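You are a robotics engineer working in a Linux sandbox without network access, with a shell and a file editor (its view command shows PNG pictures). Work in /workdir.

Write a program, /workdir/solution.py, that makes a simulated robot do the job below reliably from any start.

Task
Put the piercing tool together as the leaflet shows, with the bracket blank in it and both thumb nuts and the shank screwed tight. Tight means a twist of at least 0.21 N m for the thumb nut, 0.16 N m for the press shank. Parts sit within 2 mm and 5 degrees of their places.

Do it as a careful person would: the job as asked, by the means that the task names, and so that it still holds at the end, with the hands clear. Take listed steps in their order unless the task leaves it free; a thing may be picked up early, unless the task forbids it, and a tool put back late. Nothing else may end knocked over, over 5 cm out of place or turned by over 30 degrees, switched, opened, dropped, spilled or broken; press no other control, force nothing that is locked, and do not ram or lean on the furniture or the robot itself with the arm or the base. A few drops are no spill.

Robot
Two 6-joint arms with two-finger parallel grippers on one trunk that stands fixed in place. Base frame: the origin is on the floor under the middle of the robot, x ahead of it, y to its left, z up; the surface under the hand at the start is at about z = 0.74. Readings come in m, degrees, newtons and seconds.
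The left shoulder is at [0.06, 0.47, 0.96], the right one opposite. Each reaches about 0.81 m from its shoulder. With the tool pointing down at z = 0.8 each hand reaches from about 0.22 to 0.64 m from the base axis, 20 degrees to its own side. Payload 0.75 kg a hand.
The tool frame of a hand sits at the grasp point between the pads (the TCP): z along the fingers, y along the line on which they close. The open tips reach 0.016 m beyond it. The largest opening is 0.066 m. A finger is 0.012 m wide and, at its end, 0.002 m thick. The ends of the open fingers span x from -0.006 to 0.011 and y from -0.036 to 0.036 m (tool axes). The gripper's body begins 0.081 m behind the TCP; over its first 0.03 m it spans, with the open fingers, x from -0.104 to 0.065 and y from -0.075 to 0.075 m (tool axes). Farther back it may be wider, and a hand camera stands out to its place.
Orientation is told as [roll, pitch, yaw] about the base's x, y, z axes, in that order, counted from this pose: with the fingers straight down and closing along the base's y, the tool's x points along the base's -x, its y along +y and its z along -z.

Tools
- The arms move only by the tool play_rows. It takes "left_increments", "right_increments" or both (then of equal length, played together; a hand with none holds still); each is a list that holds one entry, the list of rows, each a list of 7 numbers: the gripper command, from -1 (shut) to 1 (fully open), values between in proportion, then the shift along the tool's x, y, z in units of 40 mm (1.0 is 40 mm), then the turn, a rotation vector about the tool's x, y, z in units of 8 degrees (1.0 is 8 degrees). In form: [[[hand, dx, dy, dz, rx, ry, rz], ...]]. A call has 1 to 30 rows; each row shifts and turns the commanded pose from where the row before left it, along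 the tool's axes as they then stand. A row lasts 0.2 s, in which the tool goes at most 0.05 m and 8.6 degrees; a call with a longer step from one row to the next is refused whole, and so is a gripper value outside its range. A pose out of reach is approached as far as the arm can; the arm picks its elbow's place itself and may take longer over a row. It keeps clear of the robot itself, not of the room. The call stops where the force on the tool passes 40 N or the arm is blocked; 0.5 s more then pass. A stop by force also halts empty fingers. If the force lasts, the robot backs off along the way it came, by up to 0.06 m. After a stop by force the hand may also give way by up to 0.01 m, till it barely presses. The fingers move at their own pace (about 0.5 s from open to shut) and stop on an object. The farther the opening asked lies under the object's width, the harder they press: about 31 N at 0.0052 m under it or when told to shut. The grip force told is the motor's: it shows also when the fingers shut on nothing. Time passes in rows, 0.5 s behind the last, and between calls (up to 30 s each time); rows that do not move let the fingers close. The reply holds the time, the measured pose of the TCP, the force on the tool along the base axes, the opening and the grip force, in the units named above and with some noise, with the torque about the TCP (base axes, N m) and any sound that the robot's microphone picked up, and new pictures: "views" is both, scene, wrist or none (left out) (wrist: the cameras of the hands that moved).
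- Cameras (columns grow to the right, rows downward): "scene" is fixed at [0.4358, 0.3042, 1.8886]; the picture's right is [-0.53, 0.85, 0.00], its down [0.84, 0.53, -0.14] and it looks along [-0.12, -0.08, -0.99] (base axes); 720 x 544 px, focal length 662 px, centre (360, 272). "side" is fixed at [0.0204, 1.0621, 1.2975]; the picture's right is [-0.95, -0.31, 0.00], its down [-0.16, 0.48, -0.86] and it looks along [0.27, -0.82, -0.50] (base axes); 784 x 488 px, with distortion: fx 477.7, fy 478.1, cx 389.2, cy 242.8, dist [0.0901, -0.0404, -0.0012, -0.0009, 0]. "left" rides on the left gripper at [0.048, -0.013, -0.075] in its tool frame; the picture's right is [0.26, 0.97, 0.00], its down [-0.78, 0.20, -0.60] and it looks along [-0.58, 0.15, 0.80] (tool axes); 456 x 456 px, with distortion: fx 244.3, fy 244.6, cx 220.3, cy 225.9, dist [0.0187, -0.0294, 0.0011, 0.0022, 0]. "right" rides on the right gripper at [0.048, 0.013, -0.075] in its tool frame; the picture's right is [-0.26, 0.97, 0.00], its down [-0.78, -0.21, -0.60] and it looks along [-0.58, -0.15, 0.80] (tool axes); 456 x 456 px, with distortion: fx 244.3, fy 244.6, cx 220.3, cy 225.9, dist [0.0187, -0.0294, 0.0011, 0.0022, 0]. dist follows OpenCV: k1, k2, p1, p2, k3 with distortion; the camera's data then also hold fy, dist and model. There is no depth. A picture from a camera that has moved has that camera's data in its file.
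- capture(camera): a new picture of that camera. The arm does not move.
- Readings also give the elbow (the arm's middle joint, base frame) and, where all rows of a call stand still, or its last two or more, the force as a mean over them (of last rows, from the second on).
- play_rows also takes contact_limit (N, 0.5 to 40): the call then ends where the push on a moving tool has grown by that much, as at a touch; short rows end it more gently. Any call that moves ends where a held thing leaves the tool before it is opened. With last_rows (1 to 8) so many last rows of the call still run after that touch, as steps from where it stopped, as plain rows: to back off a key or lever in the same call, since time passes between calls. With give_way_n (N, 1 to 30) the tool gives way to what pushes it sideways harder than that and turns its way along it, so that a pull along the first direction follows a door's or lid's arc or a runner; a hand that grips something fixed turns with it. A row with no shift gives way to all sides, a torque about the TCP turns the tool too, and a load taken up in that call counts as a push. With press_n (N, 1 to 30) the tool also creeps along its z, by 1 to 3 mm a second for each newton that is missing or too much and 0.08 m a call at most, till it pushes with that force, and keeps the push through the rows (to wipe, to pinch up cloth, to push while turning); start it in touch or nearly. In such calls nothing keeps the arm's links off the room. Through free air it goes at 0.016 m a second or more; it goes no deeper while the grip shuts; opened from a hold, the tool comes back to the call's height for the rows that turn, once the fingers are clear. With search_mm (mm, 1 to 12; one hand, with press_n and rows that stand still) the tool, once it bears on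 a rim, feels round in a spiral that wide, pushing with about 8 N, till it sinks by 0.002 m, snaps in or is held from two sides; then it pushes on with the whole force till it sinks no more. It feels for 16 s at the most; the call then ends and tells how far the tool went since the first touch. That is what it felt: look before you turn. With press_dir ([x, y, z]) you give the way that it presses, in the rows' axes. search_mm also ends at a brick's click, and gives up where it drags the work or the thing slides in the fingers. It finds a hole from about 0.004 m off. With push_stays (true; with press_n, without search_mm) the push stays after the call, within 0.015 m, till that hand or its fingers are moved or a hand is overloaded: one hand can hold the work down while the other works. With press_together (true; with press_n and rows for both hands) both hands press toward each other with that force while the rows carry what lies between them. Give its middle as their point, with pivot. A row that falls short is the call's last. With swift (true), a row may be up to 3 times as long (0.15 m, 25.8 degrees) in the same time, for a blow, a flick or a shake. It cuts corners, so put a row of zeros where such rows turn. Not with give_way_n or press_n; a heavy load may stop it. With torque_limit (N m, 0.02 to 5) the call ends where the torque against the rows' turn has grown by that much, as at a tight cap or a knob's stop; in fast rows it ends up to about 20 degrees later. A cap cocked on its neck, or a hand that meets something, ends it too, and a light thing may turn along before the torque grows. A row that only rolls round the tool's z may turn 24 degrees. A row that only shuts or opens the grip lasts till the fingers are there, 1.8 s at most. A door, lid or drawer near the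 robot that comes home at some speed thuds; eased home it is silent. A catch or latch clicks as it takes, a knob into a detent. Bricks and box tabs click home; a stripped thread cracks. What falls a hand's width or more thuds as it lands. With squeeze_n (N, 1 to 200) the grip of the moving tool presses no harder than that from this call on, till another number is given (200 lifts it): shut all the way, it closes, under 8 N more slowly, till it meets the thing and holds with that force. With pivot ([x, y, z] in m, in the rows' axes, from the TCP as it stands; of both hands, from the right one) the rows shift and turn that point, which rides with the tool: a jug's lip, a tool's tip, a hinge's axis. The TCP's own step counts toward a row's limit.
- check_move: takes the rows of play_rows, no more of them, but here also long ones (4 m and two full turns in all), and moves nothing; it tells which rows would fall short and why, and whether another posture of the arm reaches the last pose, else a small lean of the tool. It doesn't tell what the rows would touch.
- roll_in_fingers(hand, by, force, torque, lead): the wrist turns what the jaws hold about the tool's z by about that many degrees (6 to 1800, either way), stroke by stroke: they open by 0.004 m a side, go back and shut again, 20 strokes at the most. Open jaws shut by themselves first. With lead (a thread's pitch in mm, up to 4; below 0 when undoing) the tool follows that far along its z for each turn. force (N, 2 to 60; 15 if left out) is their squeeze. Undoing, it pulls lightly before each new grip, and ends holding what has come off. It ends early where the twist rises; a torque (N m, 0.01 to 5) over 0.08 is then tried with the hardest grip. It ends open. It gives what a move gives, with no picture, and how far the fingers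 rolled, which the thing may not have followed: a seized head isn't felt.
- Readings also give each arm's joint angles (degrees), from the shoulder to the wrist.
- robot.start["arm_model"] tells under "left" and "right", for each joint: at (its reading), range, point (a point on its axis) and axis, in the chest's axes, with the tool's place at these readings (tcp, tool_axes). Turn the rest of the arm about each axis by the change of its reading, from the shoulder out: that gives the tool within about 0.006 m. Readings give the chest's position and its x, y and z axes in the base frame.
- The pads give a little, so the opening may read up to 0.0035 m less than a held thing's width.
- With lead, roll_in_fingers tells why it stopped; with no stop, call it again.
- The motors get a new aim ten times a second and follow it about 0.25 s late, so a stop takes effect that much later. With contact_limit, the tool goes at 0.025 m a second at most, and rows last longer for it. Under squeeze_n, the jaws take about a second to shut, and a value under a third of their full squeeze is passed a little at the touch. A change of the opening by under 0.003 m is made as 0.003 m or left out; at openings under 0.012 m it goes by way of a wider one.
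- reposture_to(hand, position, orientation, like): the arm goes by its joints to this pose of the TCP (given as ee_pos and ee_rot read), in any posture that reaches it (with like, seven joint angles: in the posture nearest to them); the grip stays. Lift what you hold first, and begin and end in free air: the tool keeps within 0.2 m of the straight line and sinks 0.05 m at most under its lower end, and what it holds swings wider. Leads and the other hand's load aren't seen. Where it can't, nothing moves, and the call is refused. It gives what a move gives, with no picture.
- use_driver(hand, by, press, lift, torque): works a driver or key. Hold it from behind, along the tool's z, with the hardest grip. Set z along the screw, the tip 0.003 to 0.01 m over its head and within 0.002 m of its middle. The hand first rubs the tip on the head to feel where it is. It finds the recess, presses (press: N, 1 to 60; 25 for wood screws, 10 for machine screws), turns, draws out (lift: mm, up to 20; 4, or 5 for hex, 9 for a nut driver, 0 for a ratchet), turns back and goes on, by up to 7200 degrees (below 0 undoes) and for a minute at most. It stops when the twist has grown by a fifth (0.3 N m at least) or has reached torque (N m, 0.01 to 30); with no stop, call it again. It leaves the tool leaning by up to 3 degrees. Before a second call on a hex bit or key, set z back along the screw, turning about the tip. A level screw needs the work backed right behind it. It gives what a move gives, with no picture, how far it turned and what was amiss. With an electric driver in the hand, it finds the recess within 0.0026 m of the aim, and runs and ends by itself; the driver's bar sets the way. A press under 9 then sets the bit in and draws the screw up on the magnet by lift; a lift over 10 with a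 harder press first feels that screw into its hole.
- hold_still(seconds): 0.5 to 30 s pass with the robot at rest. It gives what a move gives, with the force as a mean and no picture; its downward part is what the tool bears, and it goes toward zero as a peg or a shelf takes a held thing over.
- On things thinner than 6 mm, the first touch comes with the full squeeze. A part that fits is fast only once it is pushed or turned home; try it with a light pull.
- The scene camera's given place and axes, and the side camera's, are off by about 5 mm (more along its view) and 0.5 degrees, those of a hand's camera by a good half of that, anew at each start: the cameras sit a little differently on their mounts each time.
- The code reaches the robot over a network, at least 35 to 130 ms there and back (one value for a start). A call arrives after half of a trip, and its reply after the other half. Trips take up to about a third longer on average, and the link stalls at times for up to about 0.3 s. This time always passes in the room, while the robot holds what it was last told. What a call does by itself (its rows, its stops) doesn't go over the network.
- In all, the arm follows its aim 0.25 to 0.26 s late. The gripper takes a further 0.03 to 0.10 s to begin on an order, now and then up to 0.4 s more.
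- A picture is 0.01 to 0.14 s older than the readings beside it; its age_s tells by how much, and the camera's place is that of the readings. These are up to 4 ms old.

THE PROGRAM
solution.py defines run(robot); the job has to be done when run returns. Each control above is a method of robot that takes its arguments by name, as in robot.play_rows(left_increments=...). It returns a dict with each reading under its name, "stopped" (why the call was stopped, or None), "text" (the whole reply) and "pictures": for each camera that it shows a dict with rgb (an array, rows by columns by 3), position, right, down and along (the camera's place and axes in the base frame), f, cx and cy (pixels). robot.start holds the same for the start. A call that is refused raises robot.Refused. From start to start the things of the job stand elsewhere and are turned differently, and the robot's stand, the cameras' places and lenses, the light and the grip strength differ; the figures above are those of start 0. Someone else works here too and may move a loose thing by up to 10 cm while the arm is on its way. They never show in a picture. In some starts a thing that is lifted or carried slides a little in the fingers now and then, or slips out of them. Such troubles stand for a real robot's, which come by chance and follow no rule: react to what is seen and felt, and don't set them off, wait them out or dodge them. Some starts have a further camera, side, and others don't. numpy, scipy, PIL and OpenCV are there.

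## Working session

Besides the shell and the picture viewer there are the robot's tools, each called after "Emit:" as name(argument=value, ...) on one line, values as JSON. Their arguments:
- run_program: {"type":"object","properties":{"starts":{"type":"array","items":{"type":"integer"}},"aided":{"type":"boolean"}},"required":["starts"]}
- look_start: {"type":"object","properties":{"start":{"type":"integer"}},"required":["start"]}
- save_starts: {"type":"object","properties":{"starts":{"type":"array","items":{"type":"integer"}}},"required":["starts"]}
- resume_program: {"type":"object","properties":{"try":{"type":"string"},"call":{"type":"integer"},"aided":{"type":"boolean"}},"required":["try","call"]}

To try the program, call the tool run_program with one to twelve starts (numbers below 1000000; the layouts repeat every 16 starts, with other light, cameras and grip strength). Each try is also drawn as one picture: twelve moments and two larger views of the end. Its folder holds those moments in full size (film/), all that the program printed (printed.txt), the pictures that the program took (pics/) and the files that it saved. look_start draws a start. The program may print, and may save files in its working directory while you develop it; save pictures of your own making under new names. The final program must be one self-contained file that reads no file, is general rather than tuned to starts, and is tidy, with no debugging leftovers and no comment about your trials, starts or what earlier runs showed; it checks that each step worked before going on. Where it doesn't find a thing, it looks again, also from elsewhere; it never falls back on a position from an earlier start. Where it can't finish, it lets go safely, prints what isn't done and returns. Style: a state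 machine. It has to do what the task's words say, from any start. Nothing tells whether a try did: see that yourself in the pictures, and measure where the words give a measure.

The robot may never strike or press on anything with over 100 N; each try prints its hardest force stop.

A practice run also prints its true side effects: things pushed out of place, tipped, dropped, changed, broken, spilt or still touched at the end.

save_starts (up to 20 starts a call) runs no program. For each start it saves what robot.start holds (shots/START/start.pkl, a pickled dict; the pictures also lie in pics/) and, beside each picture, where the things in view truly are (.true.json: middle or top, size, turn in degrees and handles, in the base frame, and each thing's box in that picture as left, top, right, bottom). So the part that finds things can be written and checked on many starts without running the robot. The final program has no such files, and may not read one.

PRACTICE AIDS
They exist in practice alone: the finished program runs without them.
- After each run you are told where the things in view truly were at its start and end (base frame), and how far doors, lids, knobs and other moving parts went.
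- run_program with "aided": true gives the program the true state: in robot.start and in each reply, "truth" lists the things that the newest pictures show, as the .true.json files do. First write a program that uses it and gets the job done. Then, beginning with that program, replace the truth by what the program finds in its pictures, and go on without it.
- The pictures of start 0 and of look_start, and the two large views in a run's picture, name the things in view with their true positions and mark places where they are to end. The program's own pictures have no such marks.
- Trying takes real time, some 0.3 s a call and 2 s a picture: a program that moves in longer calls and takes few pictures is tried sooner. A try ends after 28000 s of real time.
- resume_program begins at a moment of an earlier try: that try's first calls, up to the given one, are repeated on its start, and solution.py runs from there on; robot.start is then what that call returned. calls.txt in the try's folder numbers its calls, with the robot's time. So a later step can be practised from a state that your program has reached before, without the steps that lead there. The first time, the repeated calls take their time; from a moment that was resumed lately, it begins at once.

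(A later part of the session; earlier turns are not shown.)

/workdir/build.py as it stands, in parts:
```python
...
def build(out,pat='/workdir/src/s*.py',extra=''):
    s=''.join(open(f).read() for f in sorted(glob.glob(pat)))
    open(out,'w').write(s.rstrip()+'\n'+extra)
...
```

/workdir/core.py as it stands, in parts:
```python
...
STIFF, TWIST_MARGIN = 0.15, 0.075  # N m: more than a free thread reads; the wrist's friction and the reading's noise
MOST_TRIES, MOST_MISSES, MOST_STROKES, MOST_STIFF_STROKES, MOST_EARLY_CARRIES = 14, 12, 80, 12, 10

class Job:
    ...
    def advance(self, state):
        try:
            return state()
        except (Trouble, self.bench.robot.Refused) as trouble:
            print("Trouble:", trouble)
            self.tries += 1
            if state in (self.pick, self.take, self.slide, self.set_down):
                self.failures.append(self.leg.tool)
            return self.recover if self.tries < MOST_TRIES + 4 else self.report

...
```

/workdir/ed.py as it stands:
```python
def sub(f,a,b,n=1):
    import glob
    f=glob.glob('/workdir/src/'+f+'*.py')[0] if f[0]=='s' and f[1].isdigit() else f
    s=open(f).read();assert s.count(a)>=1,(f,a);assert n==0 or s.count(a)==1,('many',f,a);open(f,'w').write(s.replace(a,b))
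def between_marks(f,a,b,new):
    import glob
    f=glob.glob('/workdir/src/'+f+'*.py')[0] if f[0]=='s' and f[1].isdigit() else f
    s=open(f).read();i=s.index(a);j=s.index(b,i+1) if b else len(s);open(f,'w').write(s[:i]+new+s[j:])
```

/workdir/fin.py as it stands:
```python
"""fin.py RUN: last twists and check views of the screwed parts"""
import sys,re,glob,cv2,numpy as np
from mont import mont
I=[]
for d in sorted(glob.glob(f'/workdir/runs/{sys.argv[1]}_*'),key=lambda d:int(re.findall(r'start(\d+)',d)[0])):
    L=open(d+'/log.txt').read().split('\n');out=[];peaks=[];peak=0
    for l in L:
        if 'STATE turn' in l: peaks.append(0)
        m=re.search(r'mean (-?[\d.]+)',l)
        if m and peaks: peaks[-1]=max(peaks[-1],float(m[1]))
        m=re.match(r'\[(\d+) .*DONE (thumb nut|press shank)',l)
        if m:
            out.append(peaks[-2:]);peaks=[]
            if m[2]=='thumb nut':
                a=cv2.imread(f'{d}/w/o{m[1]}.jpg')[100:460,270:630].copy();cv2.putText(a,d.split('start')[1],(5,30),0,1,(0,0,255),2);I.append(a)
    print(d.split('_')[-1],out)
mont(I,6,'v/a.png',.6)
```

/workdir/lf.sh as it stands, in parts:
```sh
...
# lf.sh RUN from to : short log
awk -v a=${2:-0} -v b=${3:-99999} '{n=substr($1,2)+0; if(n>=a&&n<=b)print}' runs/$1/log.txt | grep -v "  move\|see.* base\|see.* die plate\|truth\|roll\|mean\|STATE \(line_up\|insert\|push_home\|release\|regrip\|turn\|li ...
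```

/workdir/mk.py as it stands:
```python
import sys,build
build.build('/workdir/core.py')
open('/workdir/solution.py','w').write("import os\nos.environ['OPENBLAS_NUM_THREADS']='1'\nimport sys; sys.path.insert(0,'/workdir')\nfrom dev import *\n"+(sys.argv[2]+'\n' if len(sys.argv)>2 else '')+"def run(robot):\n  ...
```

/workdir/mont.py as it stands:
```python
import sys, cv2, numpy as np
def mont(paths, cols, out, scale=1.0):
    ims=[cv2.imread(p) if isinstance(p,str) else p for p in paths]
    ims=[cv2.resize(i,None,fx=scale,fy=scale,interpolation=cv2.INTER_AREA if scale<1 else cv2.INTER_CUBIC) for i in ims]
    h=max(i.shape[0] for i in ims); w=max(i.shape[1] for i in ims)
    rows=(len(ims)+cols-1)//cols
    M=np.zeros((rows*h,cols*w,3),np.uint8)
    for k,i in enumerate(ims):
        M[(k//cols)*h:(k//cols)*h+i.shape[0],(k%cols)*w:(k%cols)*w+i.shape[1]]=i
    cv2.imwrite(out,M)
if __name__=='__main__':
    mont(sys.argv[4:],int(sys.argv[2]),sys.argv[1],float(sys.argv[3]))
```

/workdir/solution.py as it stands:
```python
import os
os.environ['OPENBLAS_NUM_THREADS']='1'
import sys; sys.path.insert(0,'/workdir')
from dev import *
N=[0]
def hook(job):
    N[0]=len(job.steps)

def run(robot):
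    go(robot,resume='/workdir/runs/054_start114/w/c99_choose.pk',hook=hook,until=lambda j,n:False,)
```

```bash
cd /workdir && python fin.py 054 2>&1 | cut -c1-170 | tail -32
```

```text
start114 []
start119 [[0.27, 0.35], [0.29, 0.29], [0.27, 0.34]]
start120 [[0.29, 0.35], [0.28, 0.33], [0.24, 0.35]]
start121 [[0.36, 0.34], [0.43, 0.21], [0.31, 0.4]]
start122 [[0.3, 0.38], [0.41, 0.36], [0.29, 0.37]]
start123 [[0.3, 0.3], [0.29, 0.24], [0.29, 0.32]]
start124 [[0.23, 0.34], [0.33, 0.3], [0.3, 0.28]]
start125 [[0.29, 0.25], [0.26, 0.24], [0.24, 0.31]]
start126 [[0.38, 0.47], [0.34, 0.35], [0.26, 0.31]]
start127 [[0.35, 0.33], [0.35, 0.32], [0.31, 0.32]]
```

View /workdir/v/a.png

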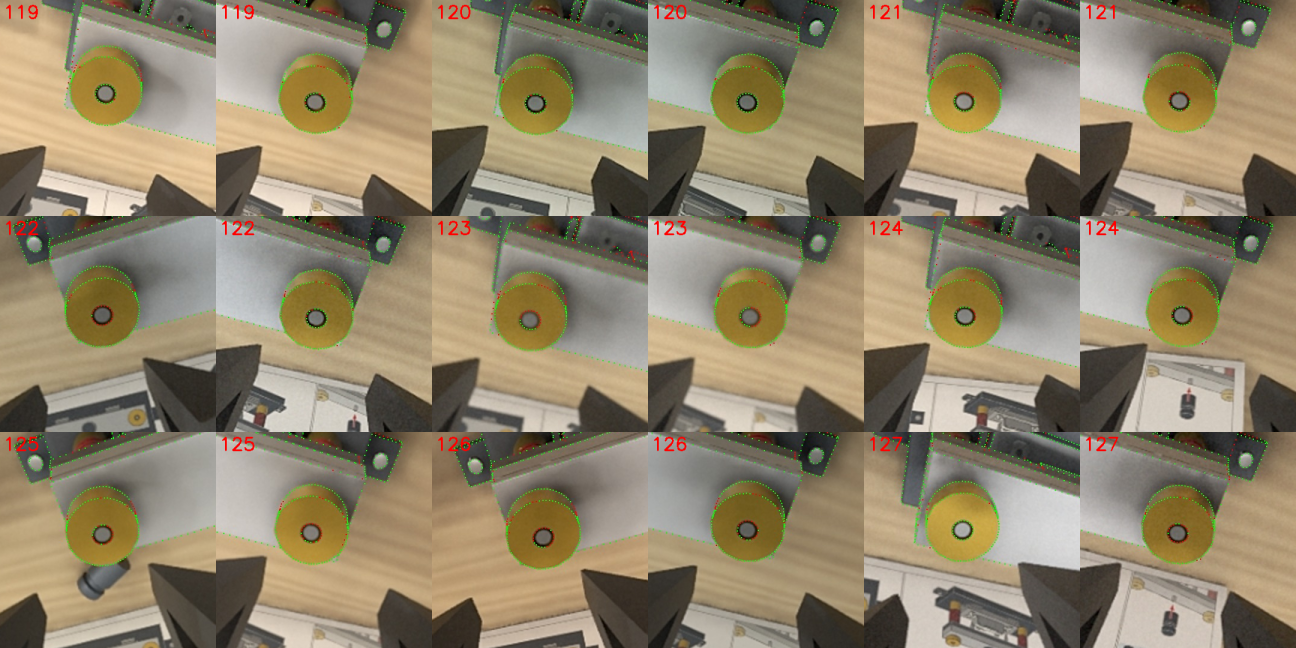

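```bash
cd /workdir && cat fin.py; awk '{n=substr($1,2)+0; if(n>=604&&n<=628)print}' runs/054_start120/log.txt | sed 's/ cpu [0-9]*//; s/ [0-9]*s\]/]/; s/   */ /g' | grep -v "see.* base" | cut -c1-130
```

```text
"""fin.py RUN: last twists and check views of the screwed parts"""
import sys,re,glob,cv2,numpy as np
from mont import mont
I=[]
for d in sorted(glob.glob(f'/workdir/runs/{sys.argv[1]}_*'),key=lambda d:int(re.findall(r'start(\d+)',d)[0])):
    L=open(d+'/log.txt').read().split('\n');out=[];peaks=[];peak=0
    for l in L:
        if 'STATE turn' in l: peaks.append(0)
        m=re.search(r'mean (-?[\d.]+)',l)
        if m and peaks: peaks[-1]=max(peaks[-1],float(m[1]))
        m=re.match(r'\[(\d+) .*DONE (thumb nut|press shank)',l)
        if m:
            out.append(peaks[-2:]);peaks=[]
            if m[2]=='thumb nut':
                a=cv2.imread(f'{d}/w/o{m[1]}.jpg')[100:460,270:630].copy();cv2.putText(a,d.split('start')[1],(5,30),0,1,(0,0,255),2);I.append(a)
    print(d.split('_')[-1],out)
mont(I,6,'v/a.png',.6)
[604] see604 piercing punch True 0.66 n285 d1.9 [-0. 0. -0.2 -0.6 0.4 -0.4]
[604] STATE choose piercing punch on the left
[606] move l 843.5 off [-0.4 2. 2.4 0.7 -0.1 -0.2] F [-0.2 2.3 1. ] b [-0. 0.1 0.2 -0. 0. 0.1] 
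[608] survey608 0.2s + - 
[608] plan punch~84 z5(521,49,63) None
[608] plan punch~84 z5(521,49,63) left OTHER SKEW lean -64 cost 108.0 stop None
[608] STATE pick piercing punch on the left
[610] move l 835.5 off [-3.2 -0.1 -1.9 0.4 0.3 -0.1] F [ 0.6 -0.5 1.6] b [-0.2 -0.3 0.8 0. -0.1 -0. ] 
[611] see611 piercing punch True 0.65 n238 d1.0 [ 0.1 -0.7 -0.4 -0.2 0.1 -0. ]
[612] grip l 11.1 -> 10.9 0.1 
[613] move l 23.1 off [ 3.2 0.6 1.6 -0.1 -0.3 0.3] F [-6.4 4.1 -0.1] b [-0. -0.1 0.2 0.1 -0. -0.1] 
[614] move l 3.3 off [ 0.6 0.6 -0.7 0.1 -0.1 0. ] F [-3.6 1.5 1.6] b [-0. -0. 0.1 0.2 -0.1 -0.1] 
[614] STATE slide piercing punch on the left
[615] see615 piercing punch True 0.65 n168 d1.4 [-0.1 -0.8 -0.3 -0.2 0.1 -0.2]
[616] move l 14.5 off [-0.5 1.2 -0.3 0.1 0.3 -0. ] F [-1.3 1.2 0.7] b [ 0.1 0. 0.1 0.1 0.1 -0.1] 
[617] move l 1.2 off [-1.3 0.9 -1.2 0.3 0.3 -0. ] F [-3.8 2. -0.6] b [ 0. 0. 0.2 0.2 0.2 -0.1] 
[618] move l 2.0 off [-0.7 0.3 -0.7 0.1 0.2 0. ] F [-0.4 -0.1 -2.3] b [ 0. 0.1 0.1 0.2 0.2 -0.2] 
[619] move l 1.1 off [ 1.1 -0.9 1.9 -0.3 -0.2 0.1] F [ 5.7 -3.8 -2.3] b [ 0.1 0.1 -0. 0.1 0.2 -0.2] 
[620] move l 2.4 off [-1.1 1. -5.2 0.1 0.2 0.3] F [ 6.3 -4.7 -1.3] b [ 0.1 0.1 0.7 0.1 -0.1 -0.2] 
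[621] move l 3.3 off [ 0.8 -1. 3.3 -0.3 -0. 0.1] F [-1.5 0.5 1.2] b [ 0.1 -0. 0.4 0. -0. -0.2] 
[622] move l 6.4 off [ 2.7 -2.4 4.2 -0.6 -0.7 0.3] F [ 4.2 -2. 3.1] b [ 0. -0.1 0.4 0. -0.2 -0.2] 
[623] move l 7.6 off [ 2.2 -2.4 6.5 -0.7 -0.6 -0. ] F [-6.7 6. 3.5] b [ 0.1 -0.2 0.4 0. -0.1 -0.2] 
[624] move l 35.4 off [ 2.3 -1.8 2.7 -0.1 -0.2 0. ] F [ 8.4 -4.8 -2.1] b [ 0. 0.3 -0.3 0.1 0.1 -0.3] 
[625] move l 45.1 off [ 0.6 -0.7 -0.6 -0.1 0.1 -0.3] F [ 1.1 0.3 -3. ] b [ 0. 0.4 -0.7 -0. 0.2 0. ] 
[626] grip l 66.0 -> 66.0 0.1 
[627] survey627 1.2s + punch/(521,48,60) - 
[627] STATE choose piercing punch on the left
```

```bash
cd /workdir && cat > e1.py <<'E'
from ed import *
sub('s80','= 14, 12, 80, 12, 10','= 20, 12, 80, 12, 10')
sub('s80','''        except (Trouble, self.bench.robot.Refused) as trouble:
''','''        except Exception as trouble:  # a refused call or a failed computation, too, must not leave a part in the air
''')
E
python e1.py && python mk.py && rm -rf src_bak_055 && cp -r src src_bak_055 && python -c "import build;build.build('/workdir/solution.py')" && python -c "
import ast;s=open('/workdir/solution.py').read();ast.parse(s);print(len(s.splitlines()))" && grep -n "open(\|import \|print(" solution.py && grep -n -i "#.*\(start\|trial\|run \|layout\)" solution.py; cd /tmp && python -c "
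import importlib.util as u;s=u.spec_from_file_location('s','/workdir/solution.py');m=u.module_from_spec(s);s.loader.exec_module(m);print(m.run)"
```

```text
2931
7:import functools
9:import cv2
10:import numpy as np
11:from scipy import linalg, ndimage
12:from scipy.spatial import ConvexHull
13:from scipy.spatial.transform import Rotation
2173:def way_into_the_open(bench, hand, thing):
2273:            print("Trouble:", trouble)
2318:                    unseen &= ~footprint(bench.first(kind), margin if close else 45 * MM)
2535:        way = way_into_the_open(bench, hand, thing)
2916:            print("Not done:", ", ".join(step.name for step in self.steps))
2918:            print("The piercing tool is together, with the nuts and the shank tight.")
2921:def footprint(thing, margin):
1104:MAP_CORNER, MAP_SIZE = np.array([-0.1, -0.9]), (560, 950)  # rows run along x, columns along y
<function run at 0x7f14650fd620>
```

Emit:
run_program(starts=[128,129,130,131,132,133,134,136,139,140])

```text
start 128: the program ran to its end; ended at 939 s after 621 calls; force stops 0; side effects: none; picture: runs/056_start128/film.png
truly, at the start (base frame, m): die plate middle [0.278, 0.358, 0.759], turned -97.0 degrees; bracket blank middle [0.284, 0.63, 0.75], turned 57.0 degrees; punch plate middle [0.507, 0.517, 0.745], turned 135.0 degrees; top plate middle [0.487, -0.025, 0.753], turned 98.0 degrees; die bush middle [0.469, 0.119, 0.747], turned 13.0 degrees; brass spacer middle [0.205, 0.263, 0.75], turned -64.0 degrees; die spring middle [0.226, 0.194, 0.759], turned -12.0 degrees; piercing punch middle [0.392, -0.214, 0.745], turned -134.0 degrees; die bush middle [0.378, 0.321, 0.747], turned 148.0 degrees; brass spacer middle [0.458, 0.281, 0.75], turned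 44.0 degrees; die spring middle [0.215, 0.401, 0.759], turned -71.0 degrees; piercing punch middle [0.327, -0.165, 0.745], turned 175.0 degrees; thumb nut middle [0.301, -0.044, 0.747], turned 138.0 degrees; thumb nut middle [0.294, -0.249, 0.747], turned -115.0 degrees; press shank middle [0.284, 0.074, 0.753], turned 13.0 degrees; leaflet middle [0.613, 0.202, 0.883], turned -89.0 degrees
truly, at the end (base frame, m): die plate middle [0.385, 0.156, 0.777], turned 90.0 degrees; bracket blank middle [0.284, 0.63, 0.75], turned 57.0 degrees; punch plate middle [0.507, 0.517, 0.745], turned 135.0 degrees; top plate middle [0.487, -0.025, 0.753], turned 98.0 degrees; die bush middle [0.385, 0.115, 0.772], turned -146.0 degrees; brass spacer middle [0.205, 0.263, 0.75], turned -64.0 degrees; die spring middle [0.226, 0.194, 0.759], turned -12.0 degrees; piercing punch middle [0.392, -0.214, 0.745], turned -134.0 degrees; die bush middle [0.297, 0.149, 0.747], turned -10.0 degrees; brass spacer middle [0.458, 0.281, 0.75], turned 44.0 degrees; die spring middle [0.215, 0.401, 0.759], turned -71.0 degrees; piercing punch middle [0.327, -0.165, 0.745], turned 175.0 degrees; thumb nut middle [0.301, -0.044, 0.747], turned 138.0 degrees; thumb nut middle [0.294, -0.249, 0.747], turned -115.0 degrees; press shank middle [0.284, 0.074, 0.753], turned 13.0 degrees
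Trouble: stopped in row 28 (left hand): the held thing left the tool; the commanded pose is now the measured one
Trouble: the die bush has turned in the fingers
Trouble: the die bush has turned in the fingers
Trouble: the die bush has turned in the fingers
Trouble: the die bush has turned in the fingers
Trouble: the die bush has turned in the fingers
Trouble: the die bush is not seen in the fingers
Trouble: the die bush has turned in the fingers
Trouble: the die bush has turned in the fingers
Not done: die bush on the right, die bush on the left, bracket blank, brass spacer on the right, brass spacer on the left, die spring on the right, die spring on the left, punch plate, piercing punch on the right, piercing punch on the left, top plate, thumb nut on the right, thumb nut on the left, press shank

start 129: the program ran to its end; ended at 1874 s after 1342 calls; force stops 0; side effects: none; picture: runs/056_start129/film.png
truly, at the start (base frame, m): die plate middle [0.242, 0.328, 0.759], turned 105.0 degrees; bracket blank middle [0.329, 0.532, 0.75], turned -178.0 degrees; punch plate middle [0.419, 0.331, 0.745], turned 14.0 degrees; top plate middle [0.486, -0.192, 0.753], turned 74.0 degrees; die bush middle [0.309, 0.42, 0.747], turned -71.0 degrees; brass spacer middle [0.496, 0.05, 0.75], turned 54.0 degrees; die spring middle [0.474, 0.148, 0.759], turned -61.0 degrees; piercing punch middle [0.254, -0.095, 0.745], turned -31.0 degrees; die bush middle [0.472, 0.429, 0.747], turned -152.0 degrees; brass spacer middle [0.277, 0.173, 0.75], turned 153.0 degrees; die spring middle [0.206, 0.114, 0.759], turned 156.0 degrees; piercing punch middle [0.353, -0.292, 0.745], turned -91.0 degrees; thumb nut middle [0.322, 0.021, 0.747], turned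 81.0 degrees; thumb nut middle [0.309, -0.061, 0.747], turned -85.0 degrees; press shank middle [0.388, -0.163, 0.753], turned -101.0 degrees; leaflet middle [0.614, 0.139, 0.883], turned -89.0 degrees
truly, at the end (base frame, m): die plate middle [0.386, 0.154, 0.777], turned -90.0 degrees; bracket blank middle [0.385, 0.154, 0.782], turned -90.0 degrees; punch plate middle [0.385, 0.154, 0.821], turned 90.0 degrees; top plate middle [0.386, 0.156, 0.839], turned 90.0 degrees; die bush middle [0.386, 0.196, 0.765], turned 34.0 degrees; brass spacer middle [0.385, 0.239, 0.768], turned -146.0 degrees; die spring middle [0.385, 0.071, 0.797], turned 68.0 degrees; piercing punch middle [0.386, 0.196, 0.812], turned 114.0 degrees; die bush middle [0.385, 0.113, 0.765], turned 118.0 degrees; brass spacer middle [0.385, 0.07, 0.768], turned -25.0 degrees; die spring middle [0.385, 0.239, 0.797], turned 157.0 degrees; piercing punch middle [0.386, 0.113, 0.812], turned 115.0 degrees; thumb nut middle [0.385, 0.071, 0.848], turned -149.0 degrees; thumb nut middle [0.385, 0.239, 0.848], turned -159.0 degrees; press shank middle [0.386, 0.156, 0.863], turned -127.0 degrees
Trouble: the fingers miss the press shank
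The piercing tool is together, with the nuts and the shank tight.

start 130: the program ran to its end; ended at 2940 s after 1757 calls; force stops 0; side effects: none; picture: runs/056_start130/film.png
truly, at the start (base frame, m): die plate middle [0.396, 0.257, 0.759], turned -103.0 degrees; bracket blank middle [0.517, 0.356, 0.75], turned -88.0 degrees; punch plate middle [0.704, 0.329, 0.745], turned 135.0 degrees; top plate middle [0.598, -0.355, 0.753], turned -25.0 degrees; die bush middle [0.616, -0.102, 0.747], turned 147.0 degrees; brass spacer middle [0.362, 0.002, 0.75], turned 46.0 degrees; die spring middle [0.525, 0.209, 0.759], turned -124.0 degrees; piercing punch middle [0.412, 0.052, 0.745], turned 74.0 degrees; die bush middle [0.352, 0.078, 0.747], turned -61.0 degrees; brass spacer middle [0.633, 0.214, 0.75], turned 27.0 degrees; die spring middle [0.618, 0.116, 0.759], turned -122.0 degrees; piercing punch middle [0.392, -0.176, 0.745], turned 103.0 degrees; thumb nut middle [0.444, -0.29, 0.747], turned -12.0 degrees; thumb nut middle [0.45, 0.121, 0.747], turned -177.0 degrees; press shank middle [0.396, -0.093, 0.753], turned 56.0 degrees
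truly, at the end (base frame, m): die plate middle [0.536, 0.004, 0.777], turned 90.0 degrees; bracket blank middle [0.535, 0.004, 0.782], turned -90.0 degrees; punch plate middle [0.535, 0.005, 0.821], turned 90.0 degrees; top plate middle [0.535, 0.006, 0.839], turned 90.0 degrees; die bush middle [0.536, 0.046, 0.765], turned -25.0 degrees; brass spacer middle [0.535, -0.079, 0.768], turned 39.0 degrees; die spring middle [0.535, -0.079, 0.797], turned -98.0 degrees; piercing punch middle [0.536, 0.047, 0.812], turned 78.0 degrees; die bush middle [0.536, -0.037, 0.765], turned -65.0 degrees; brass spacer middle [0.536, 0.089, 0.768], turned 86.0 degrees; die spring middle [0.535, 0.089, 0.797], turned -65.0 degrees; piercing punch middle [0.536, -0.036, 0.812], turned 99.0 degrees; thumb nut middle [0.535, -0.079, 0.848], turned -33.0 degrees; thumb nut middle [0.535, 0.089, 0.848], turned -173.0 degrees; press shank middle [0.535, 0.006, 0.863], turned -128.0 degrees
Trouble: stopped in row 5 (right hand): the held thing left the tool; the commanded pose is now the measured one
Trouble: stopped in row 7 (right hand): the held thing left the tool; the commanded pose is now the measured one
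The piercing tool is together, with the nuts and the shank tight.

start 131: the program ran to its end; ended at 1898 s after 1315 calls; force stops 0; side effects: none; picture: runs/056_start131/film.png
truly, at the start (base frame, m): die plate middle [0.301, 0.131, 0.759], turned -122.0 degrees; bracket blank middle [0.371, 0.57, 0.75], turned 103.0 degrees; punch plate middle [0.521, 0.128, 0.745], turned -78.0 degrees; top plate middle [0.487, -0.212, 0.753], turned -94.0 degrees; die bush middle [0.548, 0.343, 0.747], turned -177.0 degrees; brass spacer middle [0.254, 0.277, 0.75], turned 62.0 degrees; die spring middle [0.492, 0.445, 0.759], turned 156.0 degrees; piercing punch middle [0.371, -0.053, 0.745], turned -71.0 degrees; die bush middle [0.326, 0.265, 0.747], turned -112.0 degrees; brass spacer middle [0.447, 0.283, 0.75], turned 70.0 degrees; die spring middle [0.401, 0.288, 0.759], turned -31.0 degrees; piercing punch middle [0.675, -0.181, 0.745], turned 8.0 degrees; thumb nut middle [0.265, -0.035, 0.747], turned 95.0 degrees; thumb nut middle [0.305, -0.171, 0.747], turned -42.0 degrees; press shank middle [0.602, -0.143, 0.753], turned 77.0 degrees
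truly, at the end (base frame, m): die plate middle [0.435, 0.104, 0.777], turned 90.0 degrees; bracket blank middle [0.435, 0.104, 0.782], turned -90.0 degrees; punch plate middle [0.435, 0.104, 0.821], turned -90.0 degrees; top plate middle [0.436, 0.106, 0.839], turned -90.0 degrees; die bush middle [0.435, 0.064, 0.765], turned -117.0 degrees; brass spacer middle [0.436, 0.189, 0.768], turned -68.0 degrees; die spring middle [0.435, 0.188, 0.797], turned -24.0 degrees; piercing punch middle [0.435, 0.063, 0.812], turned 118.0 degrees; die bush middle [0.435, 0.146, 0.765], turned -6.0 degrees; brass spacer middle [0.435, 0.021, 0.768], turned -127.0 degrees; die spring middle [0.435, 0.02, 0.797], turned 98.0 degrees; piercing punch middle [0.436, 0.146, 0.812], turned 105.0 degrees; thumb nut middle [0.435, 0.021, 0.848], turned -104.0 degrees; thumb nut middle [0.435, 0.189, 0.848], turned -89.0 degrees; press shank middle [0.436, 0.106, 0.863], turned 110.0 degrees
The piercing tool is together, with the nuts and the shank tight.

start 132: the program ran to its end; ended at 1730 s after 1277 calls; force stops 0; side effects: none; picture: runs/056_start132/film.png
truly, at the start (base frame, m): die plate middle [0.368, 0.407, 0.759], turned -60.0 degrees; bracket blank middle [0.43, 0.62, 0.75], turned -165.0 degrees; punch plate middle [0.526, 0.524, 0.745], turned -90.0 degrees; top plate middle [0.582, -0.186, 0.753], turned 45.0 degrees; die bush middle [0.372, 0.192, 0.747], turned -133.0 degrees; brass spacer middle [0.339, 0.112, 0.75], turned -133.0 degrees; die spring middle [0.611, 0.393, 0.759], turned -169.0 degrees; piercing punch middle [0.451, -0.14, 0.745], turned -29.0 degrees; die bush middle [0.413, 0.061, 0.747], turned 177.0 degrees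; brass spacer middle [0.389, 0.249, 0.75], turned -92.0 degrees; die spring middle [0.299, 0.552, 0.759], turned 152.0 degrees; piercing punch middle [0.431, -0.016, 0.745], turned -50.0 degrees; thumb nut middle [0.369, -0.01, 0.747], turned 167.0 degrees; thumb nut middle [0.585, 0.098, 0.747], turned -44.0 degrees; press shank middle [0.336, -0.147, 0.753], turned 72.0 degrees; leaflet middle [0.719, 0.311, 0.883], turned -90.0 degrees
truly, at the end (base frame, m): die plate middle [0.485, 0.204, 0.777], turned 90.0 degrees; bracket blank middle [0.485, 0.205, 0.782], turned -90.0 degrees; punch plate middle [0.486, 0.204, 0.821], turned 90.0 degrees; top plate middle [0.485, 0.205, 0.839], turned -90.0 degrees; die bush middle [0.486, 0.245, 0.765], turned -43.0 degrees; brass spacer middle [0.486, 0.121, 0.768], turned -157.0 degrees; die spring middle [0.486, 0.121, 0.797], turned 159.0 degrees; piercing punch middle [0.485, 0.163, 0.812], turned 86.0 degrees; die bush middle [0.486, 0.163, 0.765], turned 87.0 degrees; brass spacer middle [0.485, 0.289, 0.768], turned -92.0 degrees; die spring middle [0.485, 0.289, 0.797], turned 138.0 degrees; piercing punch middle [0.486, 0.246, 0.812], turned 118.0 degrees; thumb nut middle [0.485, 0.121, 0.848], turned -169.0 degrees; thumb nut middle [0.485, 0.289, 0.848], turned -52.0 degrees; press shank middle [0.485, 0.205, 0.863], turned -116.0 degrees
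The piercing tool is together, with the nuts and the shank tight.

start 133: the program ran to its end; ended at 1829 s after 1367 calls; force stops 0; side effects: none; picture: runs/056_start133/film.png
truly, at the start (base frame, m): die plate middle [0.393, 0.415, 0.759], turned -179.0 degrees; bracket blank middle [0.449, 0.646, 0.75], turned -106.0 degrees; punch plate middle [0.587, 0.437, 0.745], turned -91.0 degrees; top plate middle [0.579, -0.225, 0.753], turned 102.0 degrees; die bush middle [0.306, 0.199, 0.747], turned 28.0 degrees; brass spacer middle [0.575, 0.232, 0.75], turned -73.0 degrees; die spring middle [0.402, 0.251, 0.759], turned 43.0 degrees; piercing punch middle [0.577, 0.139, 0.745], turned -141.0 degrees; die bush middle [0.457, 0.315, 0.747], turned -17.0 degrees; brass spacer middle [0.495, 0.411, 0.75], turned 127.0 degrees; die spring middle [0.511, 0.345, 0.759], turned -114.0 degrees; piercing punch middle [0.374, 0.032, 0.745], turned 17.0 degrees; thumb nut middle [0.378, -0.128, 0.747], turned 144.0 degrees; thumb nut middle [0.485, -0.255, 0.747], turned -152.0 degrees; press shank middle [0.408, -0.287, 0.753], turned 12.0 degrees
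truly, at the end (base frame, m): die plate middle [0.486, 0.154, 0.777], turned -90.0 degrees; bracket blank middle [0.485, 0.155, 0.782], turned -90.0 degrees; punch plate middle [0.486, 0.154, 0.821], turned -90.0 degrees; top plate middle [0.485, 0.154, 0.839], turned 90.0 degrees; die bush middle [0.486, 0.195, 0.765], turned 119.0 degrees; brass spacer middle [0.486, 0.239, 0.768], turned 66.0 degrees; die spring middle [0.485, 0.239, 0.797], turned 43.0 degrees; piercing punch middle [0.485, 0.113, 0.812], turned 99.0 degrees; die bush middle [0.485, 0.114, 0.765], turned -172.0 degrees; brass spacer middle [0.485, 0.07, 0.768], turned -81.0 degrees; die spring middle [0.485, 0.071, 0.797], turned 96.0 degrees; piercing punch middle [0.486, 0.195, 0.812], turned 117.0 degrees; thumb nut middle [0.485, 0.071, 0.848], turned 125.0 degrees; thumb nut middle [0.485, 0.239, 0.848], turned -151.0 degrees; press shank middle [0.485, 0.154, 0.863], turned -121.0 degrees
The piercing tool is together, with the nuts and the shank tight.

start 134: the program ran to its end; ended at 1893 s after 1343 calls; force stops 0; side effects: none; picture: runs/056_start134/film.png
truly, at the start (base frame, m): die plate middle [0.286, 0.175, 0.759], turned -45.0 degrees; bracket blank middle [0.483, 0.333, 0.75], turned 89.0 degrees; punch plate middle [0.455, 0.558, 0.745], turned -10.0 degrees; top plate middle [0.48, -0.355, 0.753], turned -175.0 degrees; die bush middle [0.511, -0.025, 0.747], turned 35.0 degrees; brass spacer middle [0.365, -0.055, 0.75], turned -121.0 degrees; die spring middle [0.417, 0.372, 0.759], turned 73.0 degrees; piercing punch middle [0.46, -0.248, 0.745], turned 165.0 degrees; die bush middle [0.245, 0.326, 0.747], turned 29.0 degrees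; brass spacer middle [0.392, 0.325, 0.75], turned 115.0 degrees; die spring middle [0.325, 0.422, 0.759], turned 108.0 degrees; piercing punch middle [0.342, 0.07, 0.745], turned -7.0 degrees; thumb nut middle [0.345, -0.134, 0.747], turned -30.0 degrees; thumb nut middle [0.298, -0.047, 0.747], turned 126.0 degrees; press shank middle [0.602, -0.179, 0.753], turned -157.0 degrees; leaflet middle [0.64, 0.077, 0.883], turned -92.0 degrees
truly, at the end (base frame, m): die plate middle [0.435, 0.105, 0.777], turned 90.0 degrees; bracket blank middle [0.435, 0.105, 0.782], turned -90.0 degrees; punch plate middle [0.436, 0.105, 0.821], turned 90.0 degrees; top plate middle [0.435, 0.105, 0.839], turned 90.0 degrees; die bush middle [0.435, 0.146, 0.765], turned 21.0 degrees; brass spacer middle [0.436, 0.189, 0.768], turned -29.0 degrees; die spring middle [0.435, 0.021, 0.797], turned -25.0 degrees; piercing punch middle [0.436, 0.064, 0.812], turned 97.0 degrees; die bush middle [0.435, 0.063, 0.765], turned -80.0 degrees; brass spacer middle [0.435, 0.021, 0.768], turned 26.0 degrees; die spring middle [0.436, 0.189, 0.797], turned -58.0 degrees; piercing punch middle [0.436, 0.146, 0.812], turned 114.0 degrees; thumb nut middle [0.435, 0.189, 0.848], turned -29.0 degrees; thumb nut middle [0.435, 0.021, 0.848], turned 4.0 degrees; press shank middle [0.435, 0.105, 0.863], turned 55.0 degrees
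The piercing tool is together, with the nuts and the shank tight.

start 136: the program ran to its end; ended at 1927 s after 1399 calls; force stops 0; side effects: none; picture: runs/056_start136/film.png
truly, at the start (base frame, m): die plate middle [0.289, 0.289, 0.759], turned 82.0 degrees; bracket blank middle [0.366, 0.445, 0.75], turned 168.0 degrees; punch plate middle [0.514, 0.378, 0.745], turned -75.0 degrees; top plate middle [0.617, -0.261, 0.753], turned 31.0 degrees; die bush middle [0.527, 0.248, 0.747], turned -102.0 degrees; brass spacer middle [0.259, 0.147, 0.75], turned -173.0 degrees; die spring middle [0.247, 0.454, 0.759], turned -144.0 degrees; piercing punch middle [0.49, 0.056, 0.745], turned 162.0 degrees; die bush middle [0.546, 0.023, 0.747], turned 97.0 degrees; brass spacer middle [0.375, 0.279, 0.75], turned -105.0 degrees; die spring middle [0.624, 0.444, 0.759], turned 118.0 degrees; piercing punch middle [0.293, 0.077, 0.745], turned -57.0 degrees; thumb nut middle [0.545, 0.15, 0.747], turned 170.0 degrees; thumb nut middle [0.416, -0.356, 0.747], turned -58.0 degrees; press shank middle [0.412, -0.255, 0.753], turned -47.0 degrees; leaflet middle [0.665, 0.129, 0.883], turned -92.0 degrees
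truly, at the end (base frame, m): die plate middle [0.436, 0.105, 0.777], turned -90.0 degrees; bracket blank middle [0.436, 0.104, 0.782], turned -90.0 degrees; punch plate middle [0.435, 0.104, 0.821], turned 90.0 degrees; top plate middle [0.436, 0.105, 0.839], turned -90.0 degrees; die bush middle [0.435, 0.064, 0.765], turned 110.0 degrees; brass spacer middle [0.436, 0.188, 0.768], turned 8.0 degrees; die spring middle [0.436, 0.189, 0.797], turned 35.0 degrees; piercing punch middle [0.435, 0.146, 0.812], turned 153.0 degrees; die bush middle [0.435, 0.146, 0.765], turned 145.0 degrees; brass spacer middle [0.435, 0.02, 0.768], turned 143.0 degrees; die spring middle [0.436, 0.021, 0.797], turned -153.0 degrees; piercing punch middle [0.434, 0.063, 0.812], turned 81.0 degrees; thumb nut middle [0.435, 0.021, 0.848], turned -149.0 degrees; thumb nut middle [0.435, 0.189, 0.848], turned -63.0 degrees; press shank middle [0.436, 0.105, 0.863], turned 8.0 degrees
The piercing tool is together, with the nuts and the shank tight.

start 139: the program ran to its end; ended at 2037 s after 1520 calls; force stops 0; side effects: none; picture: runs/056_start139/film.png
truly, at the start (base frame, m): die plate middle [0.354, 0.383, 0.759], turned 85.0 degrees; bracket blank middle [0.346, 0.558, 0.75], turned 20.0 degrees; punch plate middle [0.559, 0.385, 0.745], turned 62.0 degrees; top plate middle [0.638, -0.258, 0.753], turned 128.0 degrees; die bush middle [0.435, 0.301, 0.747], turned -76.0 degrees; brass spacer middle [0.609, 0.073, 0.75], turned -166.0 degrees; die spring middle [0.301, 0.1, 0.759], turned 126.0 degrees; piercing punch middle [0.367, 0.099, 0.745], turned 134.0 degrees; die bush middle [0.605, 0.128, 0.747], turned 6.0 degrees; brass spacer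 middle [0.324, 0.185, 0.75], turned -12.0 degrees; die spring middle [0.427, 0.432, 0.759], turned 114.0 degrees; piercing punch middle [0.409, 0.023, 0.745], turned -156.0 degrees; thumb nut middle [0.379, 0.278, 0.747], turned 33.0 degrees; thumb nut middle [0.403, -0.041, 0.747], turned -172.0 degrees; press shank middle [0.346, -0.044, 0.753], turned 104.0 degrees; leaflet middle [0.714, 0.155, 0.883], turned -90.0 degrees
truly, at the end (base frame, m): die plate middle [0.486, 0.154, 0.777], turned -90.0 degrees; bracket blank middle [0.486, 0.154, 0.782], turned -90.0 degrees; punch plate middle [0.486, 0.155, 0.821], turned 90.0 degrees; top plate middle [0.485, 0.154, 0.839], turned -90.0 degrees; die bush middle [0.486, 0.113, 0.765], turned 119.0 degrees; brass spacer middle [0.486, 0.239, 0.768], turned -113.0 degrees; die spring middle [0.485, 0.238, 0.797], turned 124.0 degrees; piercing punch middle [0.486, 0.196, 0.812], turned 96.0 degrees; die bush middle [0.485, 0.195, 0.765], turned 96.0 degrees; brass spacer middle [0.485, 0.07, 0.768], turned 121.0 degrees; die spring middle [0.485, 0.07, 0.797], turned -141.0 degrees; piercing punch middle [0.485, 0.114, 0.812], turned 97.0 degrees; thumb nut middle [0.485, 0.071, 0.848], turned 106.0 degrees; thumb nut middle [0.485, 0.239, 0.848], turned 180.0 degrees; press shank middle [0.485, 0.154, 0.863], turned 157.0 degrees
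Trouble: stopped in row 6 (left hand): the held thing left the tool; the commanded pose is now the measured one
Trouble: the top plate has turned in the fingers
Trouble: the fingers miss the thumb nut
The piercing tool is together, with the nuts and the shank tight.

start 140: the program ran to its end; ended at 2084 s after 1385 calls; force stops 0; side effects: none; picture: runs/056_start140/film.png
truly, at the start (base frame, m): die plate middle [0.249, 0.217, 0.759], turned -47.0 degrees; bracket blank middle [0.247, 0.405, 0.75], turned 86.0 degrees; punch plate middle [0.546, 0.506, 0.745], turned 91.0 degrees; top plate middle [0.566, -0.219, 0.753], turned 40.0 degrees; die bush middle [0.311, 0.389, 0.747], turned -44.0 degrees; brass spacer middle [0.444, 0.56, 0.75], turned 101.0 degrees; die spring middle [0.459, 0.427, 0.759], turned 16.0 degrees; piercing punch middle [0.276, -0.125, 0.745], turned -115.0 degrees; die bush middle [0.214, 0.601, 0.747], turned 149.0 degrees; brass spacer middle [0.394, 0.406, 0.75], turned -11.0 degrees; die spring middle [0.362, 0.333, 0.759], turned 165.0 degrees; piercing punch middle [0.416, -0.055, 0.745], turned 159.0 degrees; thumb nut middle [0.425, -0.237, 0.747], turned 107.0 degrees; thumb nut middle [0.317, -0.052, 0.747], turned 27.0 degrees; press shank middle [0.306, -0.183, 0.753], turned 77.0 degrees; leaflet middle [0.586, 0.119, 0.883], turned -80.0 degrees
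truly, at the end (base frame, m): die plate middle [0.385, 0.155, 0.777], turned 90.0 degrees; bracket blank middle [0.385, 0.155, 0.782], turned -90.0 degrees; punch plate middle [0.385, 0.154, 0.821], turned -90.0 degrees; top plate middle [0.385, 0.154, 0.839], turned -90.0 degrees; die bush middle [0.386, 0.113, 0.765], turned -119.0 degrees; brass spacer middle [0.385, 0.07, 0.768], turned -77.0 degrees; die spring middle [0.385, 0.239, 0.797], turned 66.0 degrees; piercing punch middle [0.385, 0.113, 0.812], turned 112.0 degrees; die bush middle [0.386, 0.196, 0.765], turned -76.0 degrees; brass spacer middle [0.385, 0.238, 0.768], turned -175.0 degrees; die spring middle [0.386, 0.071, 0.797], turned 24.0 degrees; piercing punch middle [0.385, 0.196, 0.812], turned -146.0 degrees; thumb nut middle [0.385, 0.239, 0.848], turned 116.0 degrees; thumb nut middle [0.385, 0.071, 0.848], turned -34.0 degrees; press shank middle [0.385, 0.154, 0.863], turned -23.0 degrees
Trouble: the die bush is not seen in the fingers
Trouble: the piercing punch is not seen in the fingers
The piercing tool is together, with the nuts and the shank tight.
```

```bash
cd /workdir; ls runs | tail -12; ls runs/056_start128; cat runs/056_start128/printed.txt | head -80; ls runs/056_start128/pics | wc -l; python -c "import build;build.build('/tmp/check_solution.py')"; cmp /tmp/check_solution.py solution.py && echo same
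```

```text
054_start127
055_start114
056_start128
056_start129
056_start130
056_start131
056_start132
056_start133
056_start134
056_start136
056_start139
056_start140
calls.txt
film
film.png
pics
printed.txt
solution.py
Trouble: stopped in row 28 (left hand): the held thing left the tool; the commanded pose is now the measured one
Trouble: the die bush has turned in the fingers
Trouble: the die bush has turned in the fingers
Trouble: the die bush has turned in the fingers
Trouble: the die bush has turned in the fingers
Trouble: the die bush has turned in the fingers
Trouble: the die bush is not seen in the fingers
Trouble: the die bush has turned in the fingers
Trouble: the die bush has turned in the fingers
Not done: die bush on the right, die bush on the left, bracket blank, brass spacer on the right, brass spacer on the left, die spring on the right, die spring on the left, punch plate, piercing punch on the right, piercing punch on the left, top plate, thumb nut on the right, thumb nut on the left, press shank
262
same
```

View /workdir/runs/056_start128/film.png

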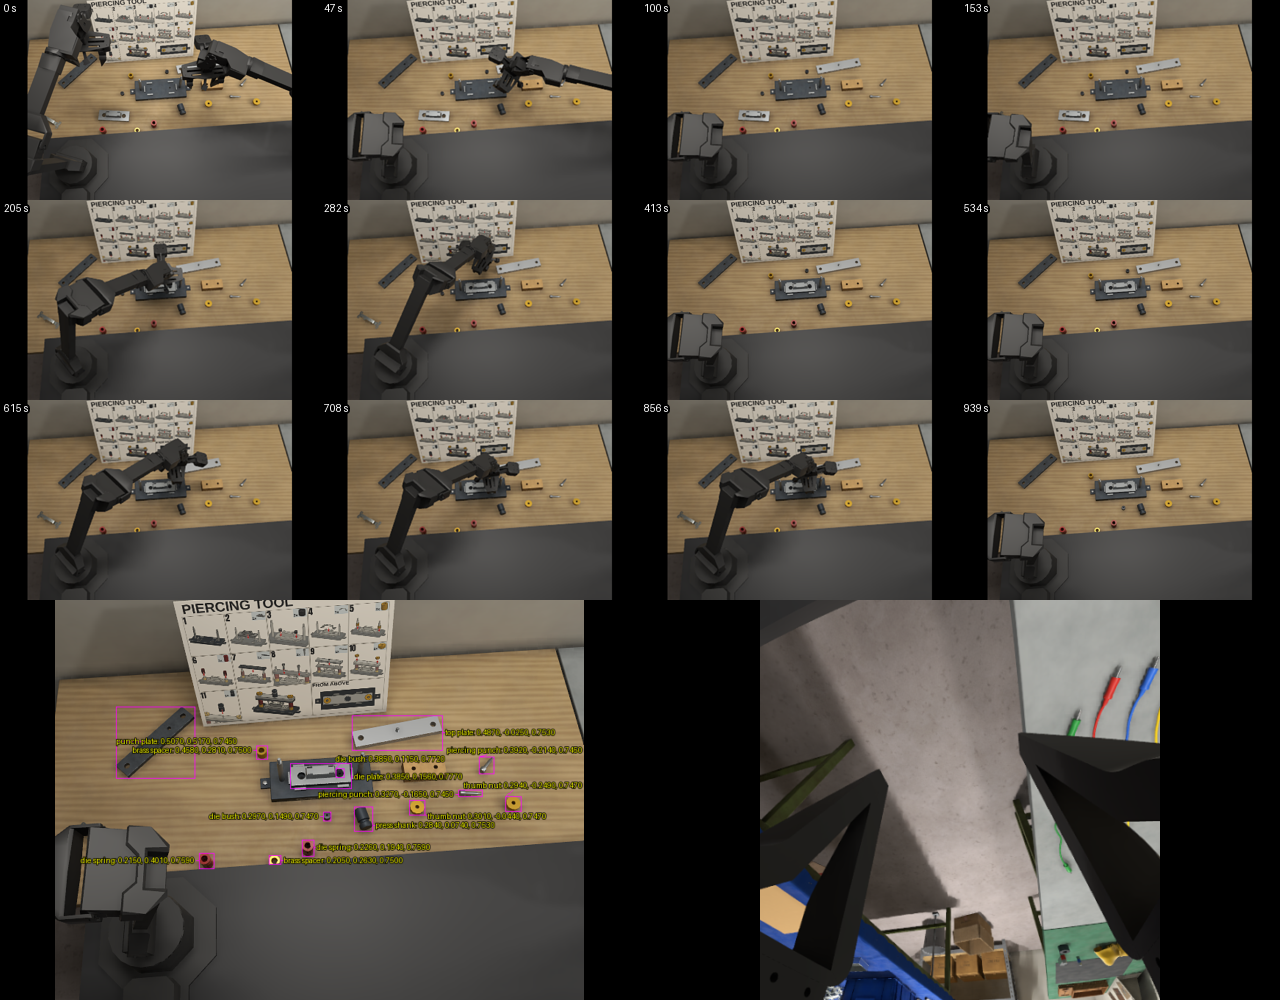

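```bash
cd /workdir; cat runs/056_start128/calls.txt | cut -c1-170 | sed -n 40,175p; ls runs/056_start128/pics | grep png | tr '\n' ' '
```

```text
40 120.0 s play_rows
41 120.7 s reposture_to
42 125.7 s play_rows
43 126.5 s play_rows
44 130.6 s play_rows
45 131.4 s play_rows
46 133.6 s play_rows
47 134.3 s play_rows
48 135.1 s play_rows
49 139.7 s play_rows
50 140.5 s play_rows
51 145.4 s play_rows
52 146.1 s play_rows
53 153.1 s play_rows
54 154.0 s play_rows
55 154.8 s reposture_to
56 154.8 s capture
57 161.9 s play_rows
58 162.7 s play_rows
59 164.2 s play_rows
60 165.5 s play_rows
61 166.5 s play_rows
62 167.4 s play_rows
63 168.6 s play_rows
64 169.3 s play_rows
65 170.0 s play_rows
66 170.8 s play_rows
67 171.8 s play_rows
68 173.2 s play_rows
69 173.9 s play_rows
70 180.9 s play_rows
71 182.5 s play_rows
72 183.2 s play_rows
73 184.2 s play_rows
74 184.9 s play_rows
75 185.8 s play_rows
76 186.5 s play_rows
77 187.2 s play_rows
78 188.4 s play_rows
79 189.5 s play_rows
80 190.3 s play_rows
81 191.0 s play_rows
82 192.3 s play_rows
83 193.7 s play_rows
84 195.2 s play_rows
85 197.0 s play_rows
86 198.9 s play_rows
87 199.8 s play_rows
88 200.6 s play_rows
89 201.5 s play_rows
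90 205.4 s play_rows
91 206.1 s play_rows
92 212.6 s play_rows
93 213.3 s reposture_to
94 214.3 s play_rows
95 214.3 s capture
96 222.0 s play_rows
97 222.9 s play_rows
98 223.7 s play_rows
99 225.0 s play_rows
100 226.1 s play_rows
101 227.3 s play_rows
102 228.4 s play_rows
103 229.2 s play_rows
104 230.2 s play_rows
105 231.6 s play_rows
106 232.3 s play_rows
107 238.8 s play_rows
108 239.5 s play_rows
109 240.5 s play_rows
110 242.6 s play_rows
111 243.4 s reposture_to
112 244.1 s play_rows
113 244.9 s reposture_to
114 247.8 s play_rows
115 248.5 s play_rows
116 253.2 s play_rows
117 253.9 s play_rows
118 257.2 s play_rows
119 257.9 s play_rows
120 259.0 s play_rows
121 260.8 s play_rows
122 261.6 s play_rows
123 262.7 s play_rows
124 263.8 s play_rows
125 264.9 s play_rows
126 266.1 s play_rows
127 267.2 s play_rows
128 268.0 s play_rows
129 268.7 s play_rows
130 269.9 s play_rows
131 270.8 s play_rows
132 277.7 s play_rows
133 278.4 s play_rows
134 279.4 s play_rows
135 280.7 s play_rows
136 281.9 s play_rows
137 282.8 s play_rows
138 283.6 s play_rows
139 285.1 s play_rows
140 291.8 s play_rows
141 292.7 s play_rows
142 293.5 s reposture_to
143 294.9 s play_rows
144 295.0 s capture
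145 300.9 s play_rows
146 301.6 s play_rows
147 302.9 s play_rows
148 304.1 s play_rows
149 305.2 s play_rows
150 306.3 s play_rows
151 307.0 s play_rows
152 307.9 s play_rows
153 308.7 s play_rows
154 309.6 s play_rows
155 310.3 s play_rows
156 311.0 s play_rows
157 312.0 s play_rows
158 313.3 s play_rows
159 314.1 s play_rows
160 318.0 s play_rows
161 318.8 s play_rows
162 319.8 s play_rows
163 320.5 s play_rows
164 321.3 s play_rows
165 322.2 s play_rows
166 323.0 s play_rows
167 323.7 s play_rows
168 324.6 s play_rows
169 327.4 s play_rows
170 328.2 s reposture_to
171 334.1 s play_rows
172 334.8 s play_rows
173 335.7 s play_rows
174 336.9 s play_rows
175 338.2 s play_rows
000_left.png 000_right.png 000_scene.png 000_side.png 007_scene.png 011_right.png 012_right.png 017_right.png 020_right.png 027_left.png 030_left.png 034_left.png 038_scene.png 041_left.png 046_right.png 049_right.png 051_right.png 058_left.png 060_left.png 063_left.png 064_left.png 066_left.png 069_left.png 074_scene.png 076_left.png 085_left.png 089_left.png 093_left.png 102_left.png 114_left.png 118_scene.png 121_left.png 127_left.png 130_left.png 140_left.png 143_left.png 145_left.png 148_left.png 158_left.png 160_left.png 172_scene.png 174_left.png 181_left.png 188_left.png 190_left.png 196_left.png 202_left.png 215_scene.png 218_left.png 223_left.png 226_left.png 229_left.png 235_left.png 240_left.png 254_scene.png 257_left.png 263_left.png 268_left.png 271_left.png 277_left.png 282_left.png 295_scene.png 298_left.png 303_left.png 306_left.png 308_left.png 315_left.png 320_left.png 333_scene.png 336_left.png 340_scene.png 342_left.png 344_left.png 346_left.png 350_scene.png 353_left.png 359_left.png 362_left.png 364_left.png 370_left.png 376_left.png 389_scene.png 392_left.png 398_left.png 401_left.png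 403_left.png 409_left.png 415_left.png 424_left.png 426_left.png 432_left.png 438_left.png 446_left.png 448_left.png 454_left.png 461_left.png 469_left.png 471_left.png 477_left.png 483_left.png 491_left.png 493_left.png 499_left.png 506_left.png 514_left.png 516_left.png 522_left.png 528_left.png 536_left.png 538_left.png 544_left.png 550_left.png 561_left.png 571_scene.png 574_left.png 581_left.png 584_left.png 586_left.png 592_left.png 598_left.png 606_left.png 608_left.png 615_left.png 620_left.png 630_scene.png 633_left.png 639_left.png 642_left.png 644_left.png 650_left.png 655_left.png 
```

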